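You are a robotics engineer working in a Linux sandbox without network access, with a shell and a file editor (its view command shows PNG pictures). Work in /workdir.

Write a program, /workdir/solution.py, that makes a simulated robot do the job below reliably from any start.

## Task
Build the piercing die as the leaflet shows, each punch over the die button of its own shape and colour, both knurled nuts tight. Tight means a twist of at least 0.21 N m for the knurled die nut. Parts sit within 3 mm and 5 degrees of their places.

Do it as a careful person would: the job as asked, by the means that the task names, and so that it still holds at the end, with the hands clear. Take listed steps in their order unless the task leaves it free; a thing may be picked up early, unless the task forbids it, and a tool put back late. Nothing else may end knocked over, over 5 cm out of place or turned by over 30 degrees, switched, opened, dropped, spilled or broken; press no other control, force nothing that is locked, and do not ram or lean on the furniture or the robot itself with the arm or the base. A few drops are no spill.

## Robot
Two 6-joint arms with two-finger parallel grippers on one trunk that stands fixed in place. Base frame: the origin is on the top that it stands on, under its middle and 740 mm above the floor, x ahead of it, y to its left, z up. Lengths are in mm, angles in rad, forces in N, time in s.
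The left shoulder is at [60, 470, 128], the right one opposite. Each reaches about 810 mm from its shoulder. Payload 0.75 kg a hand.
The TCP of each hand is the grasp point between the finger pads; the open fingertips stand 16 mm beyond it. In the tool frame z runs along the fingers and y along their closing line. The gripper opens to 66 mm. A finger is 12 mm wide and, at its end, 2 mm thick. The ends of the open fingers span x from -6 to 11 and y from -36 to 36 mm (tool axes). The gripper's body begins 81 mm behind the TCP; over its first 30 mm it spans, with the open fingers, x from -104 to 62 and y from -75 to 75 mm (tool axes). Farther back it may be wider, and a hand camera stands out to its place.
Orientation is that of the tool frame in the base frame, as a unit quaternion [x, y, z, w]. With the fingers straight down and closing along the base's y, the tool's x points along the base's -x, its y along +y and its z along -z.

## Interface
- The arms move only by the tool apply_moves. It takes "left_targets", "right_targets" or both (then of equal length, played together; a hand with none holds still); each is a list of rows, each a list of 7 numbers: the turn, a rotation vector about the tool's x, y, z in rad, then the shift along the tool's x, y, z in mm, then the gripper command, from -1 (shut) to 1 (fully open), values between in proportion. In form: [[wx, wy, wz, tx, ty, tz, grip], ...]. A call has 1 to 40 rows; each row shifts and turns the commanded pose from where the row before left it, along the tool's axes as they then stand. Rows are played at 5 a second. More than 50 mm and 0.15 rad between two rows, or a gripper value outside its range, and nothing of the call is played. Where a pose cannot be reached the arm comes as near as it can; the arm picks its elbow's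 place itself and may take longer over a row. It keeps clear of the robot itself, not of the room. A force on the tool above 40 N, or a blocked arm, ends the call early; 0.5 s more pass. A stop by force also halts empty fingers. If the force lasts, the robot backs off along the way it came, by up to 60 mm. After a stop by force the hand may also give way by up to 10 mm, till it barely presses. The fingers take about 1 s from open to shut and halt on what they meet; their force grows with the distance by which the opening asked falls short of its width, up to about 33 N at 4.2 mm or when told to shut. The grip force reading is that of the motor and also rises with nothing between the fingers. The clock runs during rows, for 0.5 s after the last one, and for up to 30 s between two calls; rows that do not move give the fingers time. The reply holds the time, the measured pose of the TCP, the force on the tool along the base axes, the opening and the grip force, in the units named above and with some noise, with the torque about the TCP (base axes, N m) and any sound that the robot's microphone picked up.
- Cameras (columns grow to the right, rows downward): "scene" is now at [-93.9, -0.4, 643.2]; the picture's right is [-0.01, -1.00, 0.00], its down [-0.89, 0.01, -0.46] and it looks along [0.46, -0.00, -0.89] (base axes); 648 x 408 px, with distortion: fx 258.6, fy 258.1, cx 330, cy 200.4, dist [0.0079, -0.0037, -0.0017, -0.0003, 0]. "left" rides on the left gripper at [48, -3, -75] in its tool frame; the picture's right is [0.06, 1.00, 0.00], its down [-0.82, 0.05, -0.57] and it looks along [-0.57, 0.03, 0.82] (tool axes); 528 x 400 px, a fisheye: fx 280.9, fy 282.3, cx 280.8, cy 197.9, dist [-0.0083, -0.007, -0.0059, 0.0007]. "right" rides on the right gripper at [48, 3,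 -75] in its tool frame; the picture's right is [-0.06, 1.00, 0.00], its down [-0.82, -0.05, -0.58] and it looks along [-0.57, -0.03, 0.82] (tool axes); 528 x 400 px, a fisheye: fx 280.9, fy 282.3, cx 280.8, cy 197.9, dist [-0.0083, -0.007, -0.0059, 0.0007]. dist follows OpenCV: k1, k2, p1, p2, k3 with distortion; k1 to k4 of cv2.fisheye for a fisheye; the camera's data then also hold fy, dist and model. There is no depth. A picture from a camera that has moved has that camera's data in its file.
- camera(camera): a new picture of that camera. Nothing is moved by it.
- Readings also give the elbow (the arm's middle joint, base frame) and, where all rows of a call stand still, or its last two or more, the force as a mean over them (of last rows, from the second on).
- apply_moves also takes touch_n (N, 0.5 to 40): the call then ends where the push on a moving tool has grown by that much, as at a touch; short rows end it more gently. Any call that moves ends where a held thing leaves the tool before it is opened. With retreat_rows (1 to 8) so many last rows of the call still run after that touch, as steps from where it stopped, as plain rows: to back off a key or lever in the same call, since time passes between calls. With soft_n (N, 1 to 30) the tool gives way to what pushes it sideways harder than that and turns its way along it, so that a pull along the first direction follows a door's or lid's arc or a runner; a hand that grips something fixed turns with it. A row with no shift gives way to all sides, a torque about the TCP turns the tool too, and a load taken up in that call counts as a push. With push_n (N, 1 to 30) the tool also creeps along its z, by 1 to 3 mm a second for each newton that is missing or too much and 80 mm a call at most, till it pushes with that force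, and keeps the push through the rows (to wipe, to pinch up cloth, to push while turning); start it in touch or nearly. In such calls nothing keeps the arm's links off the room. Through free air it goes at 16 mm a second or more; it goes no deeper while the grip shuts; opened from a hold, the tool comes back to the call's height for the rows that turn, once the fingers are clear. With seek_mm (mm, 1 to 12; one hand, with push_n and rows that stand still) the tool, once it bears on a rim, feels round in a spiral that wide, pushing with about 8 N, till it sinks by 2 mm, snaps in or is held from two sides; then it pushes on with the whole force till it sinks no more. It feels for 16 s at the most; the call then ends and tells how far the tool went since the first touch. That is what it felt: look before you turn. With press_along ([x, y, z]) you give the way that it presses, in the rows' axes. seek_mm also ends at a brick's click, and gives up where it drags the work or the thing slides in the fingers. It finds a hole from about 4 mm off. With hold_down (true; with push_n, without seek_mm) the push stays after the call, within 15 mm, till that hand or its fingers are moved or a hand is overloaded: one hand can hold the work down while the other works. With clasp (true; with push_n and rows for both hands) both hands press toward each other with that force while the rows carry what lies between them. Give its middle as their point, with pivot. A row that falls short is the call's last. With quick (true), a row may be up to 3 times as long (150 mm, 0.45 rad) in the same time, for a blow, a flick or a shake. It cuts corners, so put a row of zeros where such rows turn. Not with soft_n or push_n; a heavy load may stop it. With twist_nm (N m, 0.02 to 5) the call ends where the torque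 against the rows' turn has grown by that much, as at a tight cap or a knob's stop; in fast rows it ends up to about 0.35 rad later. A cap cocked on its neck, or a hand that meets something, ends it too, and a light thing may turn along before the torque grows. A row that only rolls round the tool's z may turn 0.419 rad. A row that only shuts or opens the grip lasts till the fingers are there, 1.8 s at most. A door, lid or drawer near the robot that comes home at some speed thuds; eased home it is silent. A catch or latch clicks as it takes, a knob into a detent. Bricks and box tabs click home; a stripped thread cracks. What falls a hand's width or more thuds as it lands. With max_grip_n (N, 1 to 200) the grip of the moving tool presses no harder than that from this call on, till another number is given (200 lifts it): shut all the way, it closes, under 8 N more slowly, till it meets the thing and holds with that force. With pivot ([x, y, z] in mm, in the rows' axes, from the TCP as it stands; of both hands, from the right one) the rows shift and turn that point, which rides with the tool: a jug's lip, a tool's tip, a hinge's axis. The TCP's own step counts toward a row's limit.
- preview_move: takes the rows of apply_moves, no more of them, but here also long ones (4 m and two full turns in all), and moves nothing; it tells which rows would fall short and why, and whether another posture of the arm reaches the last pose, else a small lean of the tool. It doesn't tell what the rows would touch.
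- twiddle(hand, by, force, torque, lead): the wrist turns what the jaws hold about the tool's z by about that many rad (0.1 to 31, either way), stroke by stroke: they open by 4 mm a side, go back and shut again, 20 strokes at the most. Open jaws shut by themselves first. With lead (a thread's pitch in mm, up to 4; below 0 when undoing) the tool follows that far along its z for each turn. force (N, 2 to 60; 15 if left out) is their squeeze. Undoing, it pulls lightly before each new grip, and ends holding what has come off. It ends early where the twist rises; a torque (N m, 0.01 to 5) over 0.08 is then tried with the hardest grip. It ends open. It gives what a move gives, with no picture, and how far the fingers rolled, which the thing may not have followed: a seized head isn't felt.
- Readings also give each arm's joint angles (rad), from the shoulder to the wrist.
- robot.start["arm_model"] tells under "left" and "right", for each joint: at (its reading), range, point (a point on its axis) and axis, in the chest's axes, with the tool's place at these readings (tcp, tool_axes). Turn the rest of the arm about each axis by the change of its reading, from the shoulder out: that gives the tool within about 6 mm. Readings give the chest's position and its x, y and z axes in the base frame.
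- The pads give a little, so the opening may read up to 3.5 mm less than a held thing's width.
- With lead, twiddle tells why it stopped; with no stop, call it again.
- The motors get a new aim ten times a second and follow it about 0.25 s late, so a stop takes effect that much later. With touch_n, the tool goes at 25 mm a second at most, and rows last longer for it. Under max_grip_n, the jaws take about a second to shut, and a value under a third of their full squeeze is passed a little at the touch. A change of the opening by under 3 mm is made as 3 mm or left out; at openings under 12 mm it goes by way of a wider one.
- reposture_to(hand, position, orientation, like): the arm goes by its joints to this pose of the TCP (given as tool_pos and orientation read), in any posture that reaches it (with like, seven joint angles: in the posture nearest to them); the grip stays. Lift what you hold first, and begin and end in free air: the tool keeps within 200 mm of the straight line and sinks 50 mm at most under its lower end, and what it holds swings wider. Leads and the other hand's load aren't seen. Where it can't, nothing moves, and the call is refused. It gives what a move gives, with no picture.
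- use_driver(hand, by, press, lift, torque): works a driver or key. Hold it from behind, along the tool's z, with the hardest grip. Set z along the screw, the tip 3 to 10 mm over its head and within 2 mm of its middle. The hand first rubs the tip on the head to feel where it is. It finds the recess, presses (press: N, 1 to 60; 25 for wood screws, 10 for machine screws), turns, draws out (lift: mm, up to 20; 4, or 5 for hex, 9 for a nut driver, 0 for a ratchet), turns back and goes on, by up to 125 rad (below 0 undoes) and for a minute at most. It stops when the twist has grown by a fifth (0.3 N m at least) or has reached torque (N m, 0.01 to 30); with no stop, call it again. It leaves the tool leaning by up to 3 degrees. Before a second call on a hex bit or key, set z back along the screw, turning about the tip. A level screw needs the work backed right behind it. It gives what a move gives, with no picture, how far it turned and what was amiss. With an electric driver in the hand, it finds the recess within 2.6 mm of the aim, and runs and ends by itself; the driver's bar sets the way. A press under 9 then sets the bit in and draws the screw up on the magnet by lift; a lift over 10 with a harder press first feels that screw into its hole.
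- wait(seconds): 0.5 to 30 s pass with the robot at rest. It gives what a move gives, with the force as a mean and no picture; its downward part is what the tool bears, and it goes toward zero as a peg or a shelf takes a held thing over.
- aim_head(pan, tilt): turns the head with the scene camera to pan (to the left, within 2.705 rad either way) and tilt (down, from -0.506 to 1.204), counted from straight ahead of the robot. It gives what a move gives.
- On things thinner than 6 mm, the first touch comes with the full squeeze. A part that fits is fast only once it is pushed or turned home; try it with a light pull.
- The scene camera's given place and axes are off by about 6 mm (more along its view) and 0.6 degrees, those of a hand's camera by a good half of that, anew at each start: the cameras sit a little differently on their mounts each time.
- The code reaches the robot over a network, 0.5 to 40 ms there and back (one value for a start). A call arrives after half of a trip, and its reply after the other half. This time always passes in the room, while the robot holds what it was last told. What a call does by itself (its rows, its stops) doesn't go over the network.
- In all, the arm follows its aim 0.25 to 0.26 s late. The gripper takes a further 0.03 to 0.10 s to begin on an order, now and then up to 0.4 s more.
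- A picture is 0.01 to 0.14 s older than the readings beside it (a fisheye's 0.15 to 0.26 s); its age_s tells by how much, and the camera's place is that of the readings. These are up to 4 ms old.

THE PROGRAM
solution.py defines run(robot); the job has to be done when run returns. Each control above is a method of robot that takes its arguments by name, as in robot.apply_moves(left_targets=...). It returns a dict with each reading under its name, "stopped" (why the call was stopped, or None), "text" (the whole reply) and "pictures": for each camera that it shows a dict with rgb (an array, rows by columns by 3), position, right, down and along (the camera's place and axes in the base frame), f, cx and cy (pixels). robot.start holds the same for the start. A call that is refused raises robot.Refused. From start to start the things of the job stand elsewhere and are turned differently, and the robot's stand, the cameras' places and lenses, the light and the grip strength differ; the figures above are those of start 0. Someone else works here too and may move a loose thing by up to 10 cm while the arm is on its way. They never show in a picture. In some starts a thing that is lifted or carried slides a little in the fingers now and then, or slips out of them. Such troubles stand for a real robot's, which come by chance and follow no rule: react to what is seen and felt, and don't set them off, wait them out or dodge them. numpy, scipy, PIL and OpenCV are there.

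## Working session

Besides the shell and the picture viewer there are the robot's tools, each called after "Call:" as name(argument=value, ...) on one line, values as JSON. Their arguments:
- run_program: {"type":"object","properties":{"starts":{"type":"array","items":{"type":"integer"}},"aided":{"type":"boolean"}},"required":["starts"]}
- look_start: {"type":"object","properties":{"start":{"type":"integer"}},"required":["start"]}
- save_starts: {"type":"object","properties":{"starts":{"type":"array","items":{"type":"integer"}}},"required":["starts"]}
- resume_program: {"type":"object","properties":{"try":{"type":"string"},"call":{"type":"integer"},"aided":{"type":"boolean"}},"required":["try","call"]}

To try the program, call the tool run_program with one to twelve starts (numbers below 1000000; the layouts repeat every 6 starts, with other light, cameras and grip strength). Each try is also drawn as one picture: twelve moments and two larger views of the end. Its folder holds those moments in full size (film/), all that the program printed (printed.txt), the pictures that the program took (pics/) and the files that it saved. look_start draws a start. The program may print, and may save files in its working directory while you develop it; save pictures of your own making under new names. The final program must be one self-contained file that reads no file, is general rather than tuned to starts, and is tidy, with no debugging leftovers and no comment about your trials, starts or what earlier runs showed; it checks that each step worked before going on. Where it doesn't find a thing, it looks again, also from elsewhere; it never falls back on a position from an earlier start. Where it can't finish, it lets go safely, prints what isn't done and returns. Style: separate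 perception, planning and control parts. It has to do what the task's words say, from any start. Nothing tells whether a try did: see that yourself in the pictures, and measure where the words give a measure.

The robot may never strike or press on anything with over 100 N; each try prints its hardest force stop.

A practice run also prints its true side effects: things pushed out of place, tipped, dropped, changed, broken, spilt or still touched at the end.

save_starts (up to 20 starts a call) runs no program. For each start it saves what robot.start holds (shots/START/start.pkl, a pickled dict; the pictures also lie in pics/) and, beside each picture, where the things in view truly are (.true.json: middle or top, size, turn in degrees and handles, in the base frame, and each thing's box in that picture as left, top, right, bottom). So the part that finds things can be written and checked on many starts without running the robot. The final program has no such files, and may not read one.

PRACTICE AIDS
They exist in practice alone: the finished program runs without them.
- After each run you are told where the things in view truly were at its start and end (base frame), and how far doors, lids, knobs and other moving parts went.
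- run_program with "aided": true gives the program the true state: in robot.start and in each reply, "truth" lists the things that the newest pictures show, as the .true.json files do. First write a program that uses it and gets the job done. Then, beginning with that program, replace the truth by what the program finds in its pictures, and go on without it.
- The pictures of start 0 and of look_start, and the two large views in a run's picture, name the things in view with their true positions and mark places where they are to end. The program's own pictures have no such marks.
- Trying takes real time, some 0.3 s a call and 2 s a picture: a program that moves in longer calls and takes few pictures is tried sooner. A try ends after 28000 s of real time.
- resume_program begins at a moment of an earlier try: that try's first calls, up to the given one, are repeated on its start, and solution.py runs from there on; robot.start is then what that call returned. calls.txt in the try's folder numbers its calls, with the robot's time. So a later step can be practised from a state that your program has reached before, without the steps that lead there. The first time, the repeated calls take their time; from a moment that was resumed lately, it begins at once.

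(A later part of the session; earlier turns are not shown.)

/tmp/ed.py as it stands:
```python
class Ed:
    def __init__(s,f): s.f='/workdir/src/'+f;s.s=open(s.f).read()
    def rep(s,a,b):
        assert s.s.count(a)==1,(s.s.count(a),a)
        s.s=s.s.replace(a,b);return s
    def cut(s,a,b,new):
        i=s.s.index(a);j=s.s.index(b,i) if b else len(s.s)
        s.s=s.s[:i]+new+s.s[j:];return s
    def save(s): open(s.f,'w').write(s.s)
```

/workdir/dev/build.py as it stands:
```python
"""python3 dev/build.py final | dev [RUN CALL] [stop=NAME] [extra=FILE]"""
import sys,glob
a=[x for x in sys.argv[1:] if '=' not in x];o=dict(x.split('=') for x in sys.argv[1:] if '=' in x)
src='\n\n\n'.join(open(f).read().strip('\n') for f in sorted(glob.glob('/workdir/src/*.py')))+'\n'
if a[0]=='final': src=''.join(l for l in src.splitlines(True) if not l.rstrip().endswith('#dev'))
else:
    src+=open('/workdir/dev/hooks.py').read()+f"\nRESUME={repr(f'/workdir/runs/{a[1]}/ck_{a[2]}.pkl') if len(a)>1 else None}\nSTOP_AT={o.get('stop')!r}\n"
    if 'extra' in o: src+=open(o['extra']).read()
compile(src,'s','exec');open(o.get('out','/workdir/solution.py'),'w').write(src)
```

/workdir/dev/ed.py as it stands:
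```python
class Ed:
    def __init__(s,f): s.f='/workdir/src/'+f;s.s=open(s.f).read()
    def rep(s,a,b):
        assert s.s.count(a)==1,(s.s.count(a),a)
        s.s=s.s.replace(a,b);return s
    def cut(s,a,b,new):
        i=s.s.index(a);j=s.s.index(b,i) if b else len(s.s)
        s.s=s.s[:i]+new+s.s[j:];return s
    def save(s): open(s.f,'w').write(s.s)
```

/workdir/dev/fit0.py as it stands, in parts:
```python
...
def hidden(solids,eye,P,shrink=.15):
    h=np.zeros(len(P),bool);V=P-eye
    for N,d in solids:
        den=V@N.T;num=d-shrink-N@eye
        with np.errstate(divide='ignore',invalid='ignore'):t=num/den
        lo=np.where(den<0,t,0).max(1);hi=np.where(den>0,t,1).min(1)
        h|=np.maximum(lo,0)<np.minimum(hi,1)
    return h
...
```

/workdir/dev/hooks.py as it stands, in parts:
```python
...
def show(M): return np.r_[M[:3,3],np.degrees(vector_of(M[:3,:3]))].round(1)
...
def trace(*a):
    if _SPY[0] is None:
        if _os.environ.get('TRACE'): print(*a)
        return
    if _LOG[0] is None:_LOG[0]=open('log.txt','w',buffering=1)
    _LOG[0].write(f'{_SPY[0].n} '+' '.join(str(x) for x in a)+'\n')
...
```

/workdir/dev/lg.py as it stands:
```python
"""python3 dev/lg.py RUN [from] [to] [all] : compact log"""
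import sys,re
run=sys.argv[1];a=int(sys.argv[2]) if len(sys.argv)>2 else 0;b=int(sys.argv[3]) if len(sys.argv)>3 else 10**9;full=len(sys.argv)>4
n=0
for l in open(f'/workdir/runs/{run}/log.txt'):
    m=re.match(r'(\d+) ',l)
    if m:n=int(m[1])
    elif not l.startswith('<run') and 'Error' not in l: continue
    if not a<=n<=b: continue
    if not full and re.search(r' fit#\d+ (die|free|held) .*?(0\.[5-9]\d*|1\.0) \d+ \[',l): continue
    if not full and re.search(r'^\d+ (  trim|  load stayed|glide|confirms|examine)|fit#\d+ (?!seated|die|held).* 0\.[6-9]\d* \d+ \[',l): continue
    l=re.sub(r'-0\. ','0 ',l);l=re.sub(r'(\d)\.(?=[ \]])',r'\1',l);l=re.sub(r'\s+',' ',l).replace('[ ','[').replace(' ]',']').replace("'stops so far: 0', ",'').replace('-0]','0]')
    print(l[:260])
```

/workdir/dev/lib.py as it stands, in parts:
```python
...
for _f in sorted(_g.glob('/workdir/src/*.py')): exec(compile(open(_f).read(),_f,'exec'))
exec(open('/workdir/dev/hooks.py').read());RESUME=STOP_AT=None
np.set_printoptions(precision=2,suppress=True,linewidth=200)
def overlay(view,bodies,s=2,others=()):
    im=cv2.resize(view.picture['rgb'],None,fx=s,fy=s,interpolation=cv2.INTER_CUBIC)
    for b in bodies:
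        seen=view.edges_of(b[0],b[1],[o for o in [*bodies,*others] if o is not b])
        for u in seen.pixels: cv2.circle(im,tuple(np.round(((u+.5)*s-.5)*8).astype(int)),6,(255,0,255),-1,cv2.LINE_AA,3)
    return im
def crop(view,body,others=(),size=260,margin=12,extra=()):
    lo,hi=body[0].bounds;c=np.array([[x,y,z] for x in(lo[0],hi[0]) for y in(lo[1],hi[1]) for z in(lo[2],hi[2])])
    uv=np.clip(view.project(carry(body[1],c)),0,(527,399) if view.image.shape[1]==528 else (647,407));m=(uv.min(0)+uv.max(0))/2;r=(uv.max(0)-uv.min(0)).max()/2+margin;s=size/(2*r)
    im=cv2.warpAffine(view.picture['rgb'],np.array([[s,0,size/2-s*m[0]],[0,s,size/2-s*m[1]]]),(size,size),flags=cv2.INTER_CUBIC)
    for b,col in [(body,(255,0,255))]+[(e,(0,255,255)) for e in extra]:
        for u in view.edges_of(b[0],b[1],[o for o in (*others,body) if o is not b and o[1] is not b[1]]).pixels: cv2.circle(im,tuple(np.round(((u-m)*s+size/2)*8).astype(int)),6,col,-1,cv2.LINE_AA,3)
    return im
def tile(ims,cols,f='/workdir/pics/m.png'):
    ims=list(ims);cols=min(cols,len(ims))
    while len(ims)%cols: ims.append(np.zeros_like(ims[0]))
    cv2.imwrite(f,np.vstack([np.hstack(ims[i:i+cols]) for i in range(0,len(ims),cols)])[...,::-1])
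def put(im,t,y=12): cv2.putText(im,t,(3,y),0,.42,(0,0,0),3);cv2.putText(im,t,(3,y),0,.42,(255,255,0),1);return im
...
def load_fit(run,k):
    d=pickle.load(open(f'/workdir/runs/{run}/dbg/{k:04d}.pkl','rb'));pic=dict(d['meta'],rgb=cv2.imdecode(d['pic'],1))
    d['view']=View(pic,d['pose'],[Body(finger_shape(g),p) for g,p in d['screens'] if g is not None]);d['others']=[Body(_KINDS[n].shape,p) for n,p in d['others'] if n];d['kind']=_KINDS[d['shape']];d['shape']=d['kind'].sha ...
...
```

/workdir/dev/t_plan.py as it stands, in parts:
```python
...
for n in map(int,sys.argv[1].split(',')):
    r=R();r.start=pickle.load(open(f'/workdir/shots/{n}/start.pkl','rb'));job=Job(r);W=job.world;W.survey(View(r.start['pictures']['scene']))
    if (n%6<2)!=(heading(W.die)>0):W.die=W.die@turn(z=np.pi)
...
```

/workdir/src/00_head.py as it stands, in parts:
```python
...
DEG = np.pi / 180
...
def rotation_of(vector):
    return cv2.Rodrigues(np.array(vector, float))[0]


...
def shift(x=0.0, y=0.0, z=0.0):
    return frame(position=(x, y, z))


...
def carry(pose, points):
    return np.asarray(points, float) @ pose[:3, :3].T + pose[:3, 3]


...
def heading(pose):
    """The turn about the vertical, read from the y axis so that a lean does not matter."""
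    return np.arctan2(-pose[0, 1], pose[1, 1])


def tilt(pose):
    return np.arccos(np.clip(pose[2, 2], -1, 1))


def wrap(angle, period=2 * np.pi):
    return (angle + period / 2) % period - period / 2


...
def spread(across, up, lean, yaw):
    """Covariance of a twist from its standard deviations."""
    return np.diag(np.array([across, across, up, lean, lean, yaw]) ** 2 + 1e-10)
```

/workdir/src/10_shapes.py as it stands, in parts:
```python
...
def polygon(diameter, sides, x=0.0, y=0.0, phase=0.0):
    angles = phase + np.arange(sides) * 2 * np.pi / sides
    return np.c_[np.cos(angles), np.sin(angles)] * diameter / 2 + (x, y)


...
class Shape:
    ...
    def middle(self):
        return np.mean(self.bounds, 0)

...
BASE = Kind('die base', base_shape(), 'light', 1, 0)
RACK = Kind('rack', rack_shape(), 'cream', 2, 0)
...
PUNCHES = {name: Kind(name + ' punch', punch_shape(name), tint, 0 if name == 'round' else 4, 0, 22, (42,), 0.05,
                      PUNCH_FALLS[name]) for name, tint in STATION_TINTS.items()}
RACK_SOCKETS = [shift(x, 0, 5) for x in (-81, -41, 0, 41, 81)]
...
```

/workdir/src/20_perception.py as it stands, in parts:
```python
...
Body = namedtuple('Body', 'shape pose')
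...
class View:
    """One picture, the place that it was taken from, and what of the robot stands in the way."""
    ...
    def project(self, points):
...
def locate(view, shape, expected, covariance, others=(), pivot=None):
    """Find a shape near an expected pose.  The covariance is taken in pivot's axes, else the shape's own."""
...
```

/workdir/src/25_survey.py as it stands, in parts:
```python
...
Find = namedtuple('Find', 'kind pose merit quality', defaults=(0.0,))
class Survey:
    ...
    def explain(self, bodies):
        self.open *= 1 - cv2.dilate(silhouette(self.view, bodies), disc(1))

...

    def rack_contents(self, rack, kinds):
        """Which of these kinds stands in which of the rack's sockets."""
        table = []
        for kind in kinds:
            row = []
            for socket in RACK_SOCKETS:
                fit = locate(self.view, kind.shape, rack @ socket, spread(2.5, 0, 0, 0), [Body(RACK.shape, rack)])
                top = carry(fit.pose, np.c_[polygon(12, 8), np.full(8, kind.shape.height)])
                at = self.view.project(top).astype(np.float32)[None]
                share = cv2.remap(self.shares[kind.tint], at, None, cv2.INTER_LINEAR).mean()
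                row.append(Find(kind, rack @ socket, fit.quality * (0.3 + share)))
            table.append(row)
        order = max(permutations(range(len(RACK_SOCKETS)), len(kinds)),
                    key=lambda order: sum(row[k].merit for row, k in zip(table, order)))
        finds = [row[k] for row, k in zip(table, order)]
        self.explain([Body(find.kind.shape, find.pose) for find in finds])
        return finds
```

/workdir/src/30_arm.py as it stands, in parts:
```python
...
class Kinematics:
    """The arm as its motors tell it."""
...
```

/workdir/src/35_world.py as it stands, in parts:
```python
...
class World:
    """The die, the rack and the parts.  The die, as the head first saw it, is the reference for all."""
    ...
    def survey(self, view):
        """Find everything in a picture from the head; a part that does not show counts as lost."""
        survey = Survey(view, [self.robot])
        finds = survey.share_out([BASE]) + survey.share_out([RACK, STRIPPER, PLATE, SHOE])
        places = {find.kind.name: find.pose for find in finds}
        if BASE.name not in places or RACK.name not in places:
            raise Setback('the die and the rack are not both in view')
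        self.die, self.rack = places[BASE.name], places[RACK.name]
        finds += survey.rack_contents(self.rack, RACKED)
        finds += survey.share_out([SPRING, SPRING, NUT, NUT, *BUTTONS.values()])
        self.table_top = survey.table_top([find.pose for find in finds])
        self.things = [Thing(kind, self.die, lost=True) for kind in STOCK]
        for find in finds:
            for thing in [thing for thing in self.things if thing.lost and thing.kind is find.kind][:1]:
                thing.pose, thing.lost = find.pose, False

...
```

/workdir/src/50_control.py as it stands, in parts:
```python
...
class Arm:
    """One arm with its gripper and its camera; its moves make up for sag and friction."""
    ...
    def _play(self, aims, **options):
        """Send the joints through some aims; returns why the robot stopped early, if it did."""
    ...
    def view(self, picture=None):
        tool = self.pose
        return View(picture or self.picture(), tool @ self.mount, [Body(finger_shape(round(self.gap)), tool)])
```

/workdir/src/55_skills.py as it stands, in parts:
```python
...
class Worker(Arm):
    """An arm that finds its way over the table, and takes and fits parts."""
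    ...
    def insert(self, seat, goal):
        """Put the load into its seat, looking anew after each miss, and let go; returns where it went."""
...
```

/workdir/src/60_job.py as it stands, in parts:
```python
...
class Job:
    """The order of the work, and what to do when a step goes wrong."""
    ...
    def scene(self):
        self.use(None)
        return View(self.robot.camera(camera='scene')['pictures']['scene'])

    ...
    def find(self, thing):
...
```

```bash
cd /workdir && python3 dev/lg.py 018_start0 250 285 all | cut -c1-200 | head -30; grep -n -E "^(32[5-9]|33[0-5]) " runs/012_start3/log.txt | cut -c1-200 | head; sed -n '/def load_job/,$p' dev/lib.py
```

```text
253 examine round button [(0.82, 0.87), (0.81, 0.87), (0.81, 0.86)] 
253 fit#43 round button 0.82 160 [-1 -3.4 -0.6 0.1 0 -1] 
255 fit#44 round button 0.73 159 [-0.4 -0.3 0.3 0 0 -0.7] 
259 fit#45 round button 0.7 158 [0 0.4 0.1 0 -0.1 1.5] 
262 grasp [0.24 0.03 0.04] [0.2 -0.2 -0.1] lead [2 -25 -1 21 8 -18] F [5 10 -5] 
264 gap 23.1 
265 load stayed 0.60 [-0.5 0.3 0 0 0 0] 0.58 [0 0.2 -0.8 0 0 -0.1] 0.68 [-0.4 0.3 0.3 0 -1.4 0] 
265 fit#46 held round button 0.6 158 [-0.6 -0.1 0 0 0 0] 
268 lost aim ['stopped in row 6 (right hand): the held thing left the tool; the commanded pose is now the measured one'] 
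269 rebase [] [-0.1 0 0 0 0 -0.1] 
269 SETBACK the right arm was stopped: stopped in row 6 (right hand): the held thing left the tool; the commanded pose is now the measured one 
276 confirms punch plate 0.91 0.89 
276 confirms top shoe 0.9 0.85 
276 confirms stripper 0.85 0.89 
276 confirms round punch 0.69 0.0 
276 confirms diamond punch 0.82 0.0 
276 confirms cross punch 0.65 0.0 
276 confirms cross button 0.84 0.92 
276 confirms round button 0.23 0.32 
276 confirms diamond button 0.94 0.59 
276 confirms nut 0.88 0.62 
276 confirms spring 0.85 0.89 
276 confirms nut 0.88 0.52 
276 confirms spring 0.84 0.95 
276 missing ['round punch', 'diamond punch', 'cross punch', 'round button'] 
276 found round button [168.8 -217.6 0 0 0 16.6] 0.78 
276 found diamond punch [-90.4 62.2 0 0 0 31] 0.21 
276 CHECKPOINT round button robot 333s real 342s 
277 leg round button right final 0.4 [167.8 -214.4 24.5 0 0 106.6] 
280 examine round button [(0.77, 0.84), (0.75, 0.84), (0.74, 0.88)] 
1:331 CHECKPOINT spring robot 0s real 341s
2:331 costs [[0.5, 0.4], [2.7, 2.7]]
3:331 leg spring left final 0.4 [104.9 171.6  46.    0.    0.  -75. ]
4:334 lost aim ['stopped in row 3 (left hand): the held thing left the tool; the commanded pose is now the measured one']
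5:334 Traceback (most recent call last):
33:334 END robot 400s real 349s
def load_job(run,n):
    import lib;return _U(open(f'/workdir/runs/{run}/ck_{n}.pkl','rb')).load()
```

```bash
cd /workdir && sed -n '262,272p' runs/018_start0/calls.txt | cut -c1-220; grep -n -E "^(26[5-9]) " runs/018_start0/log.txt | cut -c1-200; ls runs/018_start0/pics | sed -n '1,3p'; python3 - <<'EOF'
import json,glob
fs=sorted(glob.glob('/workdir/runs/018_start0/pics/*.true.json'))
print(len(fs), fs[:2])
EOF
grep -E "round die button|dropped" -o -h runs/018_start0/printed.txt | head -3; sed -n '/def take/,/def let_go/p' runs/018_start0/solution.py | tail -22
```

```text
262 314.2 s apply_moves
263 315.0 s apply_moves
264 316.3 s apply_moves
265 316.3 s camera
266 318.1 s apply_moves
267 318.2 s preview_move
268 320.4 s apply_moves
269 321.2 s reposture_to
270 321.9 s apply_moves
271 323.6 s apply_moves
272 325.6 s apply_moves
162:265   load stayed 0.60 [-0.5  0.3  0.   0.  -0.  -0. ] 0.58 [-0.   0.2 -0.8  0.  -0.  -0.1] 0.68 [-0.4  0.3  0.3  0.  -1.4  0. ]
163:265 fit#46 held round button 0.6 158 [-0.6 -0.1  0.   0.  -0.  -0. ]
164:268 lost aim ['stopped in row 6 (right hand): the held thing left the tool; the commanded pose is now the measured one']
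165:269 rebase [] [-0.1  0.  -0.  -0.   0.  -0.1]
166:269 SETBACK the right arm was stopped: stopped in row 6 (right hand): the held thing left the tool; the commanded pose is now the measured one
000_left.json
000_left.png
000_right.json
0 []
        self.line_up(shift(z=5) @ on_top, corner, (0.7, 0.7, 1, 0.05, 0.05, 0.05), 6)
        self.sink(corner, carry(on_top, corner)[2], 5)
        for force in (10, 16, 21, 25, 29, 33):
            self.press(on_top, corner, force)
            trace_arm(self, f'home {force}', on_top, corner)  #dev
            if self.height(corner) < carry(on_top, corner)[2] + (0.4 if force < 29 else 1.5):
                break
        self.relax()

    def set_down(self, goal):
        self.travel(self.bearing(shift(z=25) @ goal))
        self.check_load(self.picture())
        self.move(self.bearing(shift(z=5) @ goal), 6)
        self.settle(self.bearing(shift(z=4) @ goal), self.foot, (2, 2, 2, 0.008, 0.008, 0.03), 3)
        self.glide(self.bearing(shift(z=-2.5) @ goal), self.foot, (2, 2, 1, 0.01, 0.01, 0.03), 2.5, 2)
        trace_arm(self, 'set down', self.bearing(goal), self.foot)  #dev
        thing = self.load
        self.let_go()
        self.withdraw()
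        thing.pose, thing.seen_by = goal, None

    def let_go(self):
```

```bash
cd /workdir && cat > dev/x_drop.py <<'EOF'
_DROPPED=set();_RNG=np.random.default_rng(int(abs(hash(_os.getcwd()))%1000))
_ONLY=globals().get('_ONLY')
_follow=Arm.follow;_reach=Worker.reach;_IN=[False]
def _reach2(self,target):
    _IN[0]=True
    try: return _reach(self,target)
    finally: _IN[0]=False
def _follow2(self,poses):
    t=self.load
    if _IN[0] and t and id(t) not in _DROPPED and (not _ONLY or any(o in t.kind.name for o in _ONLY)):
        _DROPPED.add(id(t));k=int(_RNG.integers(3,9))
        _follow(self,poses[:k])
        trace('SABOTAGE',t.kind.name,k,show(t.pose))
        self.robot.apply_moves(**{self.side+'_targets':[[0,0,0,0,0,0,min(1,2*(self.gap+6)/66-1)]]*3})
        self._play([self.aim]*3)
    _follow(self,poses)
Arm.follow=_follow2;Worker.reach=_reach2
_find=Job.find
def _find2(self,thing):
    key={'pillar':'die pillar','spring':'pillar spring','nut':'nut','stripper':'stripper','punch plate':'punch plate','top shoe':'shoe'}.get(thing.kind.name) or thing.kind.name.replace(' b',' die b').replace(' p',' piercing p')
    self.scene()
    trace('TRUE',[(t['centre'],t['yaw'],t['tilt']) for t in _SPY[0].truth or () if key in t['name']],'die',show(self.world.die))
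    _find(self,thing)
    trace('FOUND',thing.kind.name,thing.middle.round(),round(tilt(thing.pose)/DEG),show(thing.pose))
Job.find=_find2
EOF
python3 dev/build.py dev stop=tight extra=dev/x_drop.py
```

```text
(no output)
```

Call:
run_program(starts=[12,14], aided=true)

```text
start 12: the program ran to its end; ended at 909 s after 358 calls; force stops 0; side effects: none; picture: runs/023_start12/film.png
truly, at the start (base frame, mm): die pillar middle [70.0, -305.0, 56.0], turned 90.0 degrees; die pillar middle [70.0, -267.0, 56.0], turned 90.0 degrees; round die button middle [134.0, -205.0, 10.0], turned 123.0 degrees; diamond die button middle [208.0, -89.0, 10.0], turned 66.0 degrees; cross die button middle [173.0, -305.0, 10.0], turned 85.0 degrees; bronze stripper middle [289.0, -172.0, 5.0], turned 91.0 degrees; pillar spring middle [338.0, 41.0, 23.0], turned 91.0 degrees; pillar spring middle [279.0, 132.0, 23.0], turned 81.0 degrees; punch plate middle [198.0, 310.0, 23.0], turned 90.0 degrees; round piercing punch middle [70.0, -185.0, 30.0], turned 90.0 degrees; diamond piercing punch middle [70.0, -143.0, 30.0], turned 90.0 degrees; cross piercing punch middle [70.0, -227.0, 30.0], turned 90.0 degrees; top shoe middle [55.0, 223.0, 17.0], turned 61.0 degrees; knurled die nut middle [268.0, 208.0, 10.0], turned -95.0 degrees; knurled die nut middle [286.0, 266.0, 10.0], turned -121.0 degrees
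truly, at the end (base frame, mm): die pillar middle [140.0, 135.0, 55.0], turned 114.0 degrees; die pillar middle [70.0, -267.0, 56.0], turned 79.0 degrees; round die button middle [134.0, -205.0, 10.0], turned 123.0 degrees; diamond die button middle [208.0, -89.0, 10.0], turned 66.0 degrees; cross die button middle [162.0, -318.0, 10.0], turned 67.0 degrees; bronze stripper middle [289.0, -172.0, 5.0], turned 91.0 degrees; pillar spring middle [338.0, 41.0, 23.0], turned 91.0 degrees; pillar spring middle [279.0, 132.0, 23.0], turned 81.0 degrees; punch plate middle [198.0, 310.0, 23.0], turned 90.0 degrees; round piercing punch middle [70.0, -185.0, 30.0], turned 90.0 degrees; diamond piercing punch middle [70.0, -143.0, 30.0], turned 90.0 degrees; cross piercing punch middle [70.0, -227.0, 30.0], turned 90.0 degrees; top shoe middle [55.0, 223.0, 17.0], turned 61.0 degrees; knurled die nut middle [268.0, 208.0, 10.0], turned -95.0 degrees; knurled die nut middle [286.0, 266.0, 10.0], turned -121.0 degrees
Setback: the pillar has slipped out of the fingers.
Setback: the pillar has slipped out of the fingers.
Setback: the pillar cannot be taken to its place from where it seems to be.
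Setback: the pillar is not where it was.
Setback: the pillar cannot be taken to its place from where it seems to be.
Setback: the pillar cannot be taken to its place from where it seems to be.
Setback: the pillar cannot be taken to its place from where it seems to be.
Setback: the pillar cannot be taken to its place from where it seems to be.
Giving up: the pillar cannot be taken to its place from where it seems to be.
Not done: fitting the pillar, fitting the round button, fitting the diamond button, fitting the cross button, fitting the stripper, fitting the spring, fitting the spring, fitting the punch plate, fitting the round punch, fitting the diamond punch, fitting the cross punch, fitting the top shoe, fitting the nut, fitting the nut, tightening the nuts.
END 358 1542s

start 14: the program ran to its end; ended at 425 s after 202 calls; force stops 0; side effects: none; picture: runs/023_start14/film.png
truly, at the start (base frame, mm): die pillar middle [230.0, 355.0, 56.0], turned -90.0 degrees; die pillar middle [230.0, 317.0, 56.0], turned -90.0 degrees; round die button middle [163.0, 139.0, 10.0], turned -96.0 degrees; diamond die button middle [177.0, 193.0, 10.0], turned -79.0 degrees; cross die button middle [18.0, 322.0, 10.0], turned -57.0 degrees; bronze stripper middle [75.0, 268.0, 5.0], turned -95.0 degrees; pillar spring middle [69.0, 114.0, 23.0], turned -97.0 degrees; pillar spring middle [18.0, 115.0, 23.0], turned -87.0 degrees; punch plate middle [126.0, -244.0, 23.0], turned -78.0 degrees; round piercing punch middle [230.0, 235.0, 30.0], turned -90.0 degrees; diamond piercing punch middle [230.0, 193.0, 30.0], turned -90.0 degrees; cross piercing punch middle [230.0, 277.0, 30.0], turned -90.0 degrees; top shoe middle [277.0, -192.0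, 17.0], turned -112.0 degrees; knurled die nut middle [-20.0, -106.0, 10.0], turned 52.0 degrees; knurled die nut middle [48.0, -305.0, 10.0], turned 84.0 degrees; leaflet middle [485.0, 66.0, 133.0], turned -96.0 degrees
truly, at the end (base frame, mm): die pillar middle [154.0, 332.0, 8.0], turned 95.0 degrees; die pillar middle [321.0, 203.0, 8.0], turned 13.0 degrees; round die button middle [163.0, 139.0, 10.0], turned -96.0 degrees; diamond die button middle [177.0, 193.0, 10.0], turned -79.0 degrees; cross die button middle [18.0, 322.0, 10.0], turned -57.0 degrees; bronze stripper middle [75.0, 268.0, 5.0], turned -94.0 degrees; pillar spring middle [69.0, 114.0, 23.0], turned -97.0 degrees; pillar spring middle [18.0, 115.0, 23.0], turned -87.0 degrees; punch plate middle [126.0, -244.0, 23.0], turned -78.0 degrees; round piercing punch middle [230.0, 235.0, 30.0], turned -90.0 degrees; diamond piercing punch middle [230.0, 193.0, 30.0], turned -90.0 degrees; cross piercing punch middle [230.0, 277.0, 30.0], turned -90.0 degrees; top shoe middle [277.0, -192.0, 17.0], turned -112.0 degrees; knurled die nut middle [-20.0, -106.0, 10.0], turned 52.0 degrees; knurled die nut middle [48.0, -305.0, 10.0], turned 84.0 degrees; screw carton middle [545.0, 460.0, 30.0], turned -85.0 degrees
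Setback: the pillar has slipped out of the fingers.
Setback: the pillar has slipped out of the fingers.
Setback: the pillar is not where it was.
Setback: the pillar is not where it was.
Setback: the pillar is not where it was.
Setback: the pillar is not where it was.
Giving up: the pillar is not where it was.
Not done: fitting the pillar, fitting the pillar, fitting the round button, fitting the diamond button, fitting the cross button, fitting the stripper, fitting the spring, fitting the spring, fitting the punch plate, fitting the round punch, fitting the diamond punch, fitting the cross punch, fitting the top shoe, fitting the nut, fitting the nut, tightening the nuts.
END 202 531s
```

```bash
cd /workdir; python3 dev/lg.py 023_start14 55 210 | grep -v preview | cut -c1-240 | head -70
```

```text
61 pins [221.47 40.57] 
61 CHECKPOINT fitting the pillar robot 83s real 72s 
61 costs [[0.0, 0.0], [2.0, 2.0]] 
64 leg pillar left final 0.0 [244.6 317.1 73 0 0 -75.8] 
69 leg pillar left final 0.0 [240.8 315.2 73 0 0 -75.8] 
81 grasp [-0.24 0.57 -0.79] [0.5 0.3 0.4] lead [-5 7 9 4 -9 -14] F [-3 0 6] 
83 gap 15.2 
93 SABOTAGE pillar 8 [243.9 272.3 122.2 -0.8 0.4 89.4] 
95 SETBACK the pillar has slipped out of the fingers 
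98 CHECKPOINT fitting the pillar robot 141s real 132s 
101 TRUE [([230.0, 355.0, 56.0], -90.0, 0), ([321.0, 203.0, 8.0], 13.0, 90)] die [168.3 1.4 0 0 0 -90.5] 
104 fit#20 die 0.0 0 [0 0 0 0 0 0] 
104 FOUND pillar [235 285 56] 0 [234.6 284.9 5 0 0 89.3] 
104 costs [[0.0, 0.0], [1.9, 1.9]] 
105 leg pillar left final 0.0 [247.2 358.7 73 0 0 -30.8] 
110 leg pillar left final 0.0 [243.5 354.7 73 0 0 -30.8] 
122 grasp [-0.11 -0.73 0.24] [0.2 0.1 -0.2] lead [-5 -15 5 2 3 -2] F [9 -6 -5] 
124 gap 15.2 
125 load WIDE [0.45, 0.47, 0.46, 0.61] [-1.5 -0.5 0.5 0 1.9 0] 
133 SABOTAGE pillar 6 [247.4 320.3 132.8 1.2 0.1 82.7] 
135 SETBACK the pillar has slipped out of the fingers 
138 CHECKPOINT fitting the pillar robot 201s real 195s 
141 TRUE [([154.0, 332.0, 8.0], 95.0, 90), ([321.0, 203.0, 8.0], 13.0, 90)] die [168.3 1.4 0 0 0 -90.5] 
144 fit#27 die 0.0 0 [0 0 0 0 0 0] 
144 fit#28 berth pillar 0.36 115 [-5.9 -1.9 31.6 1.4 -1.4 0] 
144 search pillar [190 339 8] t90 m0.28 q0.65; [190 339 8] t90 m0.28 q0.64; [162 337 8] t90 m0.26 q0.70; [163 337 8] t90 m0.24 q0.67; 
144 FOUND pillar [190 339 8] 90 [240.3 342.8 8 125.1 4.7 -125.1] 
144 costs [[0.0, 48.7], [1.9, 48.7]] 
145 leg pillar left final 0.0 [237 282.5 73 0 0 -45.7] 
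149 fit#30 pillar 0.35 128 [-3.7 1.1 -0.3 0 0 0] 
149 SETBACK the pillar is not where it was 
152 CHECKPOINT fitting the pillar robot 246s real 266s 
155 TRUE [([154.0, 332.0, 8.0], 95.0, 90), ([321.0, 203.0, 8.0], 13.0, 90)] die [168.3 1.4 0 0 0 -90.5] 
158 fit#31 die 0.0 0 [0 0 0 0 0 0] 
158 FOUND pillar [232 286 68] 0 [232.4 286 17.5 0 0 89.3] 
158 costs [[0.0, 49.7], [1.9, 49.7]] 
159 leg pillar left final 0.0 [234.8 283.6 85.5 0 0 -45.7] 
161 fit#33 pillar 0.28 156 [-2.8 1.1 0.1 0 0 0] 
161 SETBACK the pillar is not where it was 
164 CHECKPOINT fitting the pillar robot 290s real 334s 
167 TRUE [([154.0, 332.0, 8.0], 95.0, 90), ([321.0, 203.0, 8.0], 13.0, 90)] die [168.3 1.4 0 0 0 -90.5] 
170 fit#34 die 0.0 0 [0 0 0 0 0 0] 
170 FOUND pillar [233 286 64] 0 [232.6 285.8 13 0 0 89.3] 
170 costs [[0.0, 49.7], [1.9, 49.7]] 
171 leg pillar left final 0.0 [235 283.4 81 0 0 -45.7] 
173 fit#36 pillar 0.3 139 [-1.3 -0.4 0.1 0 0 0] 
173 SETBACK the pillar is not where it was 
176 CHECKPOINT fitting the pillar robot 334s real 400s 
179 TRUE [([154.0, 332.0, 8.0], 95.0, 90), ([321.0, 203.0, 8.0], 13.0, 90)] die [168.3 1.4 0 0 0 -90.5] 
182 fit#37 die 0.0 0 [0 0 0 0 0 0] 
182 FOUND pillar [232 286 64] 0 [232.2 285.7 13.2 0 0 89.3] 
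182 costs [[0.0, 49.7], [1.9, 49.7]] 
183 leg pillar left final 0.0 [234.6 283.3 81.2 0 0 -45.7] 
185 fit#39 pillar 0.33 151 [-1.6 -0.4 -0.3 0 0 0] 
185 SETBACK the pillar is not where it was 
188 CHECKPOINT fitting the pillar robot 378s real 465s 
191 TRUE [([154.0, 332.0, 8.0], 95.0, 90), ([321.0, 203.0, 8.0], 13.0, 90)] die [168.3 1.4 0 0 0 -90.5] 
194 fit#40 die 0.0 0 [0 0 0 0 0 0] 
194 FOUND pillar [231 285 72] 0 [231.5 285.4 21 0 0 89.3] 
194 costs [[0.0, 49.7], [1.9, 49.7]] 
195 leg pillar left final 0.0 [233.9 283 89 0 0 -45.7] 
197 fit#42 pillar 0.32 148 [0.3 -0.8 0 0 0 0] 
197 SETBACK the pillar is not where it was 
202 END robot 425s real 531s 
```

```bash
cd /workdir && python3 dev/lg.py 023_start12 55 360 | grep -E "SABOT|TRUE|FOUND|SETBACK|leg|search|CHECK|berth|costs|gap|grasp" | cut -c1-240 | head -70
```

```text
61 CHECKPOINT fitting the pillar robot 85s real 74s 
61 costs [[0.1, 0.0], [8.0, 4.9]] 
62 leg pillar right final 0.1 [67.5 -279.5 73 0 0 89.4] 
67 leg pillar right final 2.2 [66.5 -292.4 73 0 0 119.5] 
80 grasp [-0.49 -0.11 -0.36] [-0.4 -0.3 0.3] lead [-10 -16 7 17 7 -17] F [-2 12 0] 
82 gap 15.1 
91 SABOTAGE pillar 8 [77.6 -227.6 149.1 -0.1 -0.3 78.3] 
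93 SETBACK the pillar has slipped out of the fingers 
96 CHECKPOINT fitting the pillar robot 144s real 140s 
99 TRUE [([217.0, -193.0, 8.0], 84.0, 90), ([70.0, -267.0, 56.0], 90.0, 0)] die [140.4 59 0 0 0 89.4] 
102 search pillar [-92 -137 8] t90 m0.44 q0.65; [-92 -135 8] t90 m0.43 q0.63; [143 267 51] t0 m0.00 q0.00; [165 385 51] t0 m0.00 q0.00; 
102 FOUND pillar [-92 -137 8] 90 [-94.8 -187.3 8 -67.1 70.6 67.1] 
102 costs [[99.0, 0.0], [99.0, 4.9]] 
103 leg pillar right final 0.0 [67.8 -239.5 73 0 0 89.4] 
108 leg pillar right final 0.0 [68.4 -254 73 0 0 89.5] 
120 grasp [1.26 0.1 0.36] [-0.2 0 0.2] lead [-4 -17 6 12 7 -9] F [-2 13 -2] 
122 gap 15.1 
126 SABOTAGE pillar 3 [70.1 -257.1 56.7 -0.1 -0.1 89.5] 
128 SETBACK the pillar has slipped out of the fingers 
131 CHECKPOINT fitting the pillar robot 218s real 270s 
134 TRUE [([217.0, -193.0, 8.0], 84.0, 90), ([70.0, -267.0, 56.0], 79.0, 0)] die [140.4 59 0 0 0 89.4] 
137 search pillar [-8 287 8] t90 m0.42 q0.65; [-8 287 8] t90 m0.31 q0.49; [113 209 51] t0 m0.31 q0.41; [376 -20 51] t0 m0.10 q0.13; 
140 search pillar [216 -181 8] t90 m0.48 q0.69; [-81 87 8] t90 m0.42 q0.86; [-81 85 8] t90 m0.42 q0.85; [214 -189 8] t90 m0.41 q0.58; 
143 search pillar [215 -189 8] t90 m0.47 q0.68; [216 -189 8] t90 m0.46 q0.68; [256 300 51] t0 m0.30 q0.44; [267 365 8] t90 m0.11 q0.00; 
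143 FOUND pillar [215 -189 8] 90 [164.5 -182.8 8 5.6 89.9 -5.6] 
143 costs [[99.0, 11.7], [99.0, 11.6]] 
144 leg pillar right final 11.6 [231 -191.1 17 2.5 39.9 -6.8] 
158 grasp [0.25 0.59 -0.26] [0.5 0.3 -0.3] lead [-2 -30 13 0 -5 -3] F [11 10 -6] 
160 gap 14.9 
218 CHECKPOINT fitting the pillar robot 353s real 473s 
218 SETBACK the pillar cannot be taken to its place from where it seems to be 
221 CHECKPOINT fitting the pillar robot 387s real 592s 
224 TRUE [([140.0, 135.0, 55.0], 114.0, 0), ([70.0, -267.0, 56.0], 79.0, 0)] die [140.4 59 0 0 0 89.4] 
228 search pillar [379 275 8] t90 m0.23 q0.42; [379 275 8] t90 m0.23 q0.42; [348 134 51] t0 m0.08 q0.12; [430 -215 51] t0 m0.01 q0.00; 
228 fit#46 search pillar 0.42 0 [470.8 412 0 0 0 -11.7] 
232 search pillar [-81 87 8] t90 m0.42 q0.86; [-81 85 8] t90 m0.41 q0.84; [-92 -129 8] t90 m0.32 q0.61; [-92 -130 8] t90 m0.31 q0.59; 
236 search pillar [373 282 8] t90 m0.22 q0.39; [372 282 8] t90 m0.21 q0.38; [88 152 51] t0 m0.00 q0.00; [148 215 51] t0 m0.00 q0.00; 
236 fit#49 search pillar 0.39 0 [464.9 418.2 0 0 0 -173.9] 
239 search pillar [-95 -170 8] t90 m0.40 q0.66; [-95 -169 8] t90 m0.38 q0.62; [148 392 51] t0 m0.00 q0.00; [150 368 51] t0 m0.00 q0.00; 
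239 FOUND pillar [-95 -170 8] 90 [-92.3 -119 8 71.4 67.9 -71.4] 
240 leg pillar right [225 0 8 25.8 87.3 -25.8] 33.9 [-95 -171.5 20 0 0 87.1] 
245 leg pillar right [225 45 8 31 86.1 -31] 33.9 [-103.4 -167.3 20 0 0 -99.7] 
249 leg pillar right [225 0 8 27.4 86.9 -27.4] 33.8 [-108.4 -161.1 20 0 0 85] 
252 SETBACK the pillar is not where it was 
255 CHECKPOINT fitting the pillar robot 521s real 765s 
259 TRUE [([140.0, 135.0, 55.0], 114.0, 0), ([70.0, -267.0, 56.0], 79.0, 0)] die [140.4 59 0 0 0 89.4] 
262 search pillar [387 259 8] t90 m0.18 q0.31; [386 259 8] t90 m0.14 q0.23; [405 -245 51] t0 m0.01 q0.00; [430 -223 51] t0 m0.00 q0.00; 
262 fit#56 search pillar 0.31 0 [494.9 417.8 0 0 0 -49.9] 
265 search pillar [-90 86 8] t90 m0.44 q0.86; [-90 87 8] t90 m0.44 q0.86; [-85 140 8] t90 m0.37 q0.79; [-85 141 8] t90 m0.37 q0.78; 
268 search pillar [155 -147 8] t90 m0.29 q0.44; [155 -146 8] t90 m0.29 q0.43; [163 -175 8] t90 m0.20 q0.35; [163 -175 8] t90 m0.20 q0.34; 
268 fit#59 search pillar 0.44 0 [262.9 12.5 0 0 0 -167.6] 
273 search pillar [401 76 8] t90 m0.20 q0.40; [406 73 8] t90 m0.17 q0.35; [178 458 51] t0 m0.00 q0.00; [160 332 51] t0 m0.00 q0.00; 
273 fit#61 search pillar 0.4 0 [509.5 235.1 0 0 0 -25.2] 
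276 search pillar [-100 2 8] t90 m0.40 q0.73; [-100 1 8] t90 m0.37 q0.68; [374 197 8] t90 m0.30 q0.62; [374 200 8] t90 m0.29 q0.58; 
276 FOUND pillar [-100 2 8] 90 [-104.9 -48.8 8 -64.9 72 64.9] 
276 SETBACK the pillar cannot be taken to its place from where it seems to be 
279 CHECKPOINT fitting the pillar robot 612s real 929s 
282 TRUE [([140.0, 135.0, 55.0], 114.0, 0), ([70.0, -267.0, 56.0], 79.0, 0)] die [140.4 59 0 0 0 89.4] 
283 search pillar [-90 86 8] t90 m0.44 q0.86; [-90 87 8] t90 m0.44 q0.86; [-85 139 8] t90 m0.38 q0.80; [-85 140 8] t90 m0.36 q0.77; 
287 search pillar [149 -139 8] t90 m0.36 q0.56; [149 -139 8] t90 m0.34 q0.52; [157 -168 8] t90 m0.19 q0.35; [157 -167 8] t90 m0.18 q0.33; 
287 fit#66 search pillar 0.56 0 [248.7 -140.8 0 0 0 -172.9] 
293 search pillar [397 83 8] t90 m0.23 q0.47; [401 76 8] t90 m0.21 q0.42; [178 458 51] t0 m0.00 q0.00; [145 400 51] t0 m0.00 q0.00; 
293 fit#68 search pillar 0.47 0 [496.2 81 0 0 0 145.6] 
296 search pillar [-100 -2 8] t90 m0.36 q0.66; [-96 -4 8] t90 m0.34 q0.63; [375 196 8] t90 m0.31 q0.63; [375 198 8] t90 m0.30 q0.61; 
296 FOUND pillar [-100 -2 8] 90 [-94.6 48.9 8 73.7 66.4 -73.7] 
296 SETBACK the pillar cannot be taken to its place from where it seems to be 
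299 CHECKPOINT fitting the pillar robot 686s real 1082s 
302 TRUE [([140.0, 135.0, 55.0], 114.0, 0), ([70.0, -267.0, 56.0], 79.0, 0)] die [140.4 59 0 0 0 89.4] 
303 search pillar [-90 86 8] t90 m0.44 q0.86; [-90 87 8] t90 m0.44 q0.86; [-85 139 8] t90 m0.38 q0.80; [-85 140 8] t90 m0.36 q0.77; 
307 search pillar [149 -140 8] t90 m0.35 q0.55; [149 -139 8] t90 m0.34 q0.53; [159 -167 8] t90 m0.19 q0.35; [159 -167 8] t90 m0.19 q0.34; 
```

```bash
cd /workdir && ls runs/023_start14/pics | grep scene.png | tr '\n' ' '; ls runs/023_start12/pics | grep scene.png | tr '\n' ' '; python3 - <<'EOF'
import cv2,glob,numpy as np
ims=[]
for r,k in (('023_start14',5),('023_start12',5)):
    fs=sorted(glob.glob(f'/workdir/runs/{r}/pics/*scene.png'))
    a=cv2.imread(fs[1]).astype(np.float32);b=cv2.imread(fs[k]).astype(np.float32)
    d=np.linalg.norm(cv2.GaussianBlur(np.log(a+10)-np.log(b+10),(0,0),0.8),axis=2)
    print(fs[1],fs[k],np.percentile(d,[50,90,99]))
    ims.append(np.hstack([b,np.dstack([np.clip(d*600,0,255)]*3)]))
cv2.imwrite('/workdir/pics/m.png',np.vstack(ims).astype(np.uint8))
EOF
```

```text
000_scene.png 006_scene.png 122_scene.png 167_scene.png 183_scene.png 196_scene.png 209_scene.png 222_scene.png 000_scene.png 006_scene.png 120_scene.png 159_scene.png 166_scene.png 256_scene.png 265_scene.png 295_scene.png 301_scene.png 319_scene.png 320_scene.png 340_scene.png 341_scene.png 361_scene.png 362_scene.png 381_scene.png 382_scene.png /workdir/runs/023_start14/pics/006_scene.png /workdir/runs/023_start14/pics/196_scene.png [0.02533853 0.09176611 1.26274458]
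/workdir/runs/023_start12/pics/006_scene.png /workdir/runs/023_start12/pics/256_scene.png [0.02848971 0.05331868 0.92887336]
```

View /workdir/pics/m.png

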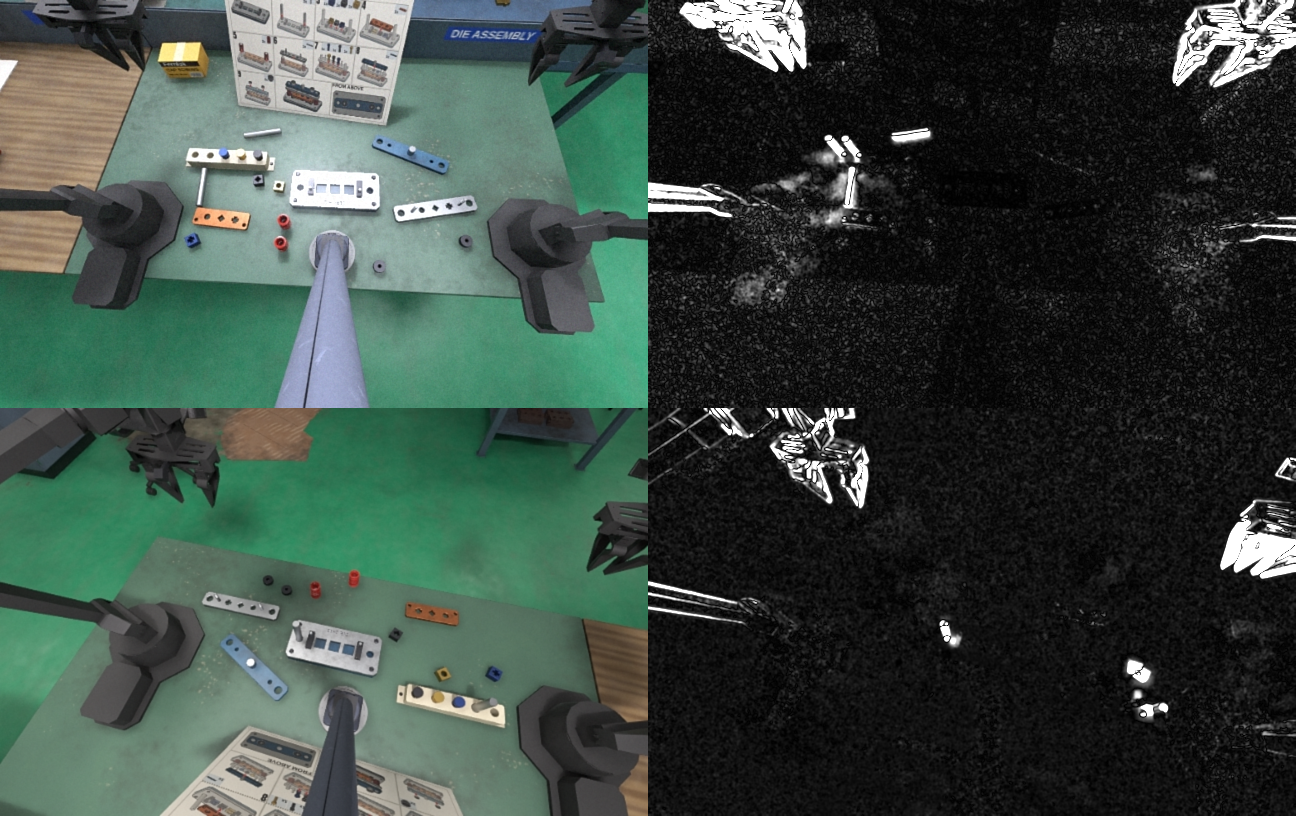

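```bash
cd /workdir && cat > dev/t_rack.py <<'EOF'
import sys;sys.path.insert(0,'/workdir/dev')
from lib import *
import json,glob
def pic(f):
    d=json.load(open(f[:-4]+'.json'));d['rgb']=cv2.imread(f)[...,::-1].copy();return d
ims=[];errs=[]
for n in range(30):
    st=pickle.load(open(f'/workdir/shots/{n}/start.pkl','rb'));T=json.load(open(glob.glob(f'/workdir/shots/{n}/pics/*scene.true.json')[0]))
    T=T if isinstance(T,list) else T.get('things',T)
    v=View(st['pictures']['scene']);W=World([Kinematics(st,s).shoulder for s in('left','right')]);W.survey(v)
    die={0:(140,50),1:(140,50),2:(160,0),3:(160,0),4:(160,50),5:(160,-50)}[n%6]
    P=np.array([t['centre'][:2] for t in T if 'piercing punch' in t['name'] or 'die pillar' in t['name']])
    if len(P)<5: print(n,'hidden');continue
    yaw=wrap(heading(W.die)-np.pi/2,np.pi);rel=(rotation_of((0,0,-yaw))@(W.rack-W.die)[:3,3])[:2]+die
    e=rel-(P.max(0)+P.min(0))/2;errs.append(e);print(n,e.round(1),end=' | ')
    if np.abs(e).max()>7: ims.append(put(crop(v,Body(RACK.shape,W.rack),size=420),str(n)))
if ims: tile(ims[:6],3)
EOF
python3 dev/t_rack.py
```

```text
0 [ 0.8 13.7] | 1 [ 0.8 12.4] | 2 [1.7 5. ] | 3 [1.2 3.4] | 4 [-0.4  1.5] | 5 [0.6 1.4] | 6 [0.4 7. ] | 7 [ 0.5 12.7] | 8 [1.3 3.1] | 9 [0.1 1.1] | 10 [2.9 5.4] | 11 [0. 1.] | 12 [ 0.3 12.5] | 13 [-0.6 10. ] | 14 [2.4 4.6] | 15 [0.9 3.2] | 16 [1.2 4.3] | 17 [3.3 6.9] | 18 [ 0.5 11.4] | 19 [ 0.1 12.6] | 20 [  0.1 -13.1] | 21 [2.9 7.6] | 22 [2.5 6. ] | 23 [1.6 4.3] | 24 [ 0.7 13.2] | 25 [2.  7.2] | 26 [0.5 0.7] | 27 [0.1 0.9] | 28 [0.6 2.1] | 29 [1.9 5.2] | 
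```

View /workdir/pics/m.png

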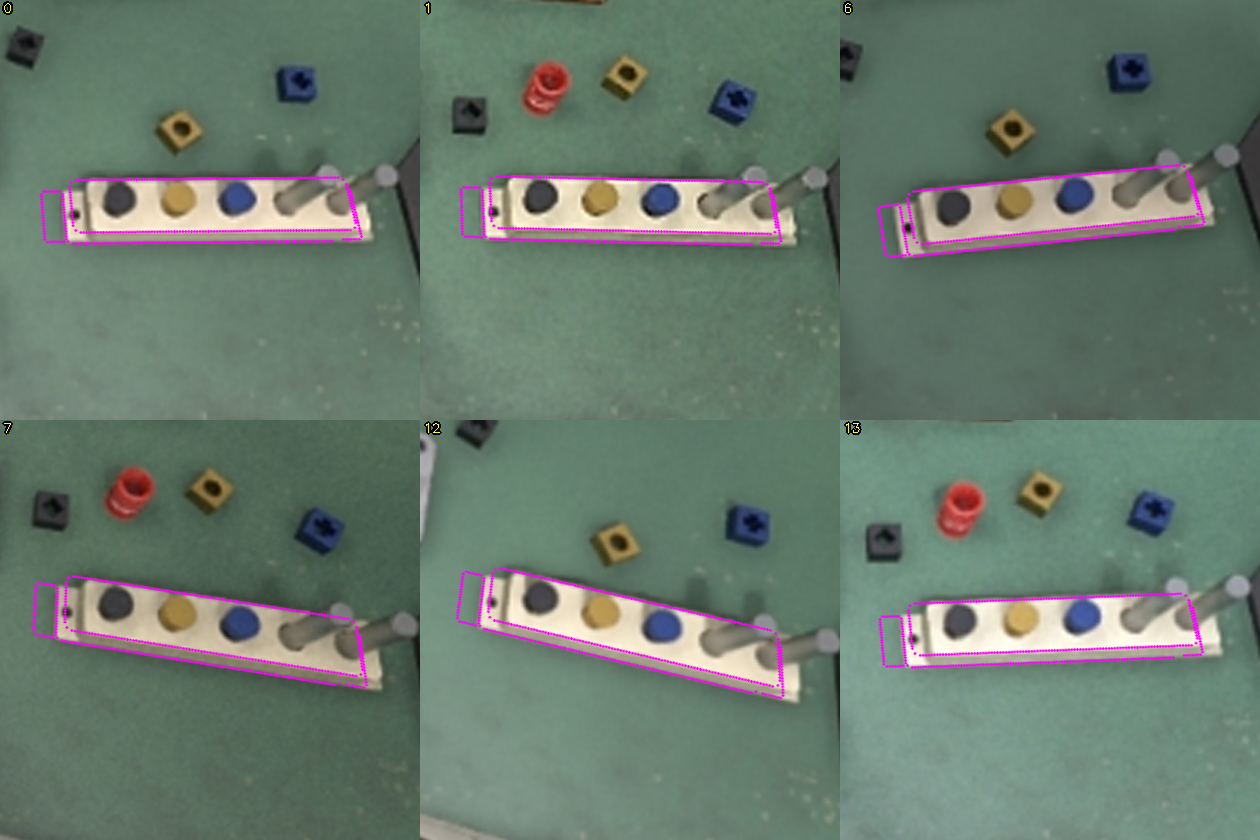

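```bash
cd /workdir && cat > /tmp/e5.py <<'EOF'
import sys;sys.path.insert(0,'/workdir/dev')
from ed import Ed
e=Ed('25_survey.py')
e.cut("    def rack_contents(self","        order = max(",'''    def _top_share(self, kind, pose):
        """How much the place where a standing thing would have its top looks like its tint."""
        top = carry(pose, np.c_[polygon(0.8 * kind.width, 8), np.full(8, kind.shape.height)])
        return cv2.remap(self.shares[kind.tint], np.float32([self.view.project(top)]), None, cv2.INTER_LINEAR).mean()

    def centred(self, rack):
        """The rack's pose, slid along until its sockets are under the punches; its own ends may be hidden."""
        return max((rack @ shift(x) for x in range(-18, 19)), key=lambda pose: sum(
            max(self._top_share(kind, pose @ socket) for socket in RACK_SOCKETS) for kind in PUNCHES.values()))

    def rack_contents(self, rack, kinds):
        """Which of these kinds stands in which of the rack's sockets."""
        def find_at(kind, place):
            fit = locate(self.view, kind.shape, place, spread(1.5, 0, 0, 0), [Body(RACK.shape, rack)])
            return Find(kind, place, fit.quality * (0.3 + self._top_share(kind, fit.pose)))

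        table = [[find_at(kind, rack @ socket) for socket in RACK_SOCKETS] for kind in kinds]
''')
e.rep("""        finds = [row[k] for row, k in zip(table, order)]
        self.explain([Body(find.kind.shape, find.pose) for find in finds])""","""        finds = [row[k] for row, k in zip(table, order)]
        self.explain([Body(RACK.shape, rack), *(Body(find.kind.shape, find.pose) for find in finds)])""")
e.save()
e=Ed('35_world.py')
e.rep("places[BASE.name], places[RACK.name]","places[BASE.name], survey.centred(places[RACK.name])")
e.save()
EOF
python3 /tmp/e5.py && cat >> dev/t_rack.py <<'EOF'
EOF
sed -i 's/    if np.abs(e).max()>7/    for t in W.things:\n        q=min(T,key=lambda s:np.linalg.norm(np.array(s["centre"][:2])-((rotation_of((0,0,-yaw))@(t.middle-W.die[:3,3]))[:2]+die)));d=np.linalg.norm(np.array(q["centre"][:2])-((rotation_of((0,0,-yaw))@(t.middle-W.die[:3,3]))[:2]+die))\n        if t.lost or d>7 or not all(w in q["name"] for w in t.kind.name.split()): print("\\n  BAD",n,t.kind.name,q["name"],round(d),t.lost)\n    if np.abs(e).max()>7/' dev/t_rack.py && python3 dev/t_rack.py
```

```text
0 [0.8 3.7] | 1 [ 0.8 -0.6] | 2 [1.7 4. ] | 3 [1.2 1.4] | 4 [-0.4 -1.5] | 5 [ 0.6 -0.6] | 
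  BAD 5 nut knurled die nut 7 False
6 [ 0.4 -1. ] | 7 [0.5 1.7] | 8 [1.3 0.1] | 9 [ 0.1 -0.9] | 10 [2.9 3.4] | 11 [ 0. -1.] | 12 [0.3 1.5] | 13 [-0.6 -2. ] | 14 [2.4 2.6] | 15 [0.9 1.2] | 16 [1.2 3.3] | 17 [3.3 5.9] | 18 [ 0.5 -0.6] | 19 [0.1 0.6] | 20 [ 0.1 -1.1] | 21 [2.9 6.6] | 
  BAD 21 pillar die pillar 7 False

  BAD 21 cross button cross die button 7 False

  BAD 21 diamond punch diamond piercing punch 7 False
22 [2.5 6. ] | 23 [1.6 3.3] | 24 [ 0.6 -0.8] | 25 [2.  4.2] | 
  BAD 25 cross punch cross piercing punch 7 False
26 [ 0.5 -1.3] | 27 [ 0.1 -2.1] | 28 [0.6 0.1] | 29 [1.9 6.2] | 
```

```bash
cd /workdir && python3 - <<'EOF'
import sys;sys.path.insert(0,'/workdir/dev')
from lib import *
ims=[]
for r,k in (('023_start14',29),('023_start14',21),('023_start12',27),('023_start12',28)):
    d=load_fit(r,k);print(d['tag'],d['q'])
    ims.append(overlay(d['view'],[Body(d['shape'],d['fit'])],1.2,d['others']))
tile(ims,2)
EOF
```

```text
search pillar 0.6456013743729753
berth pillar 0.6235347923214009
die 0.0
search pillar 0.6495700008820147
```

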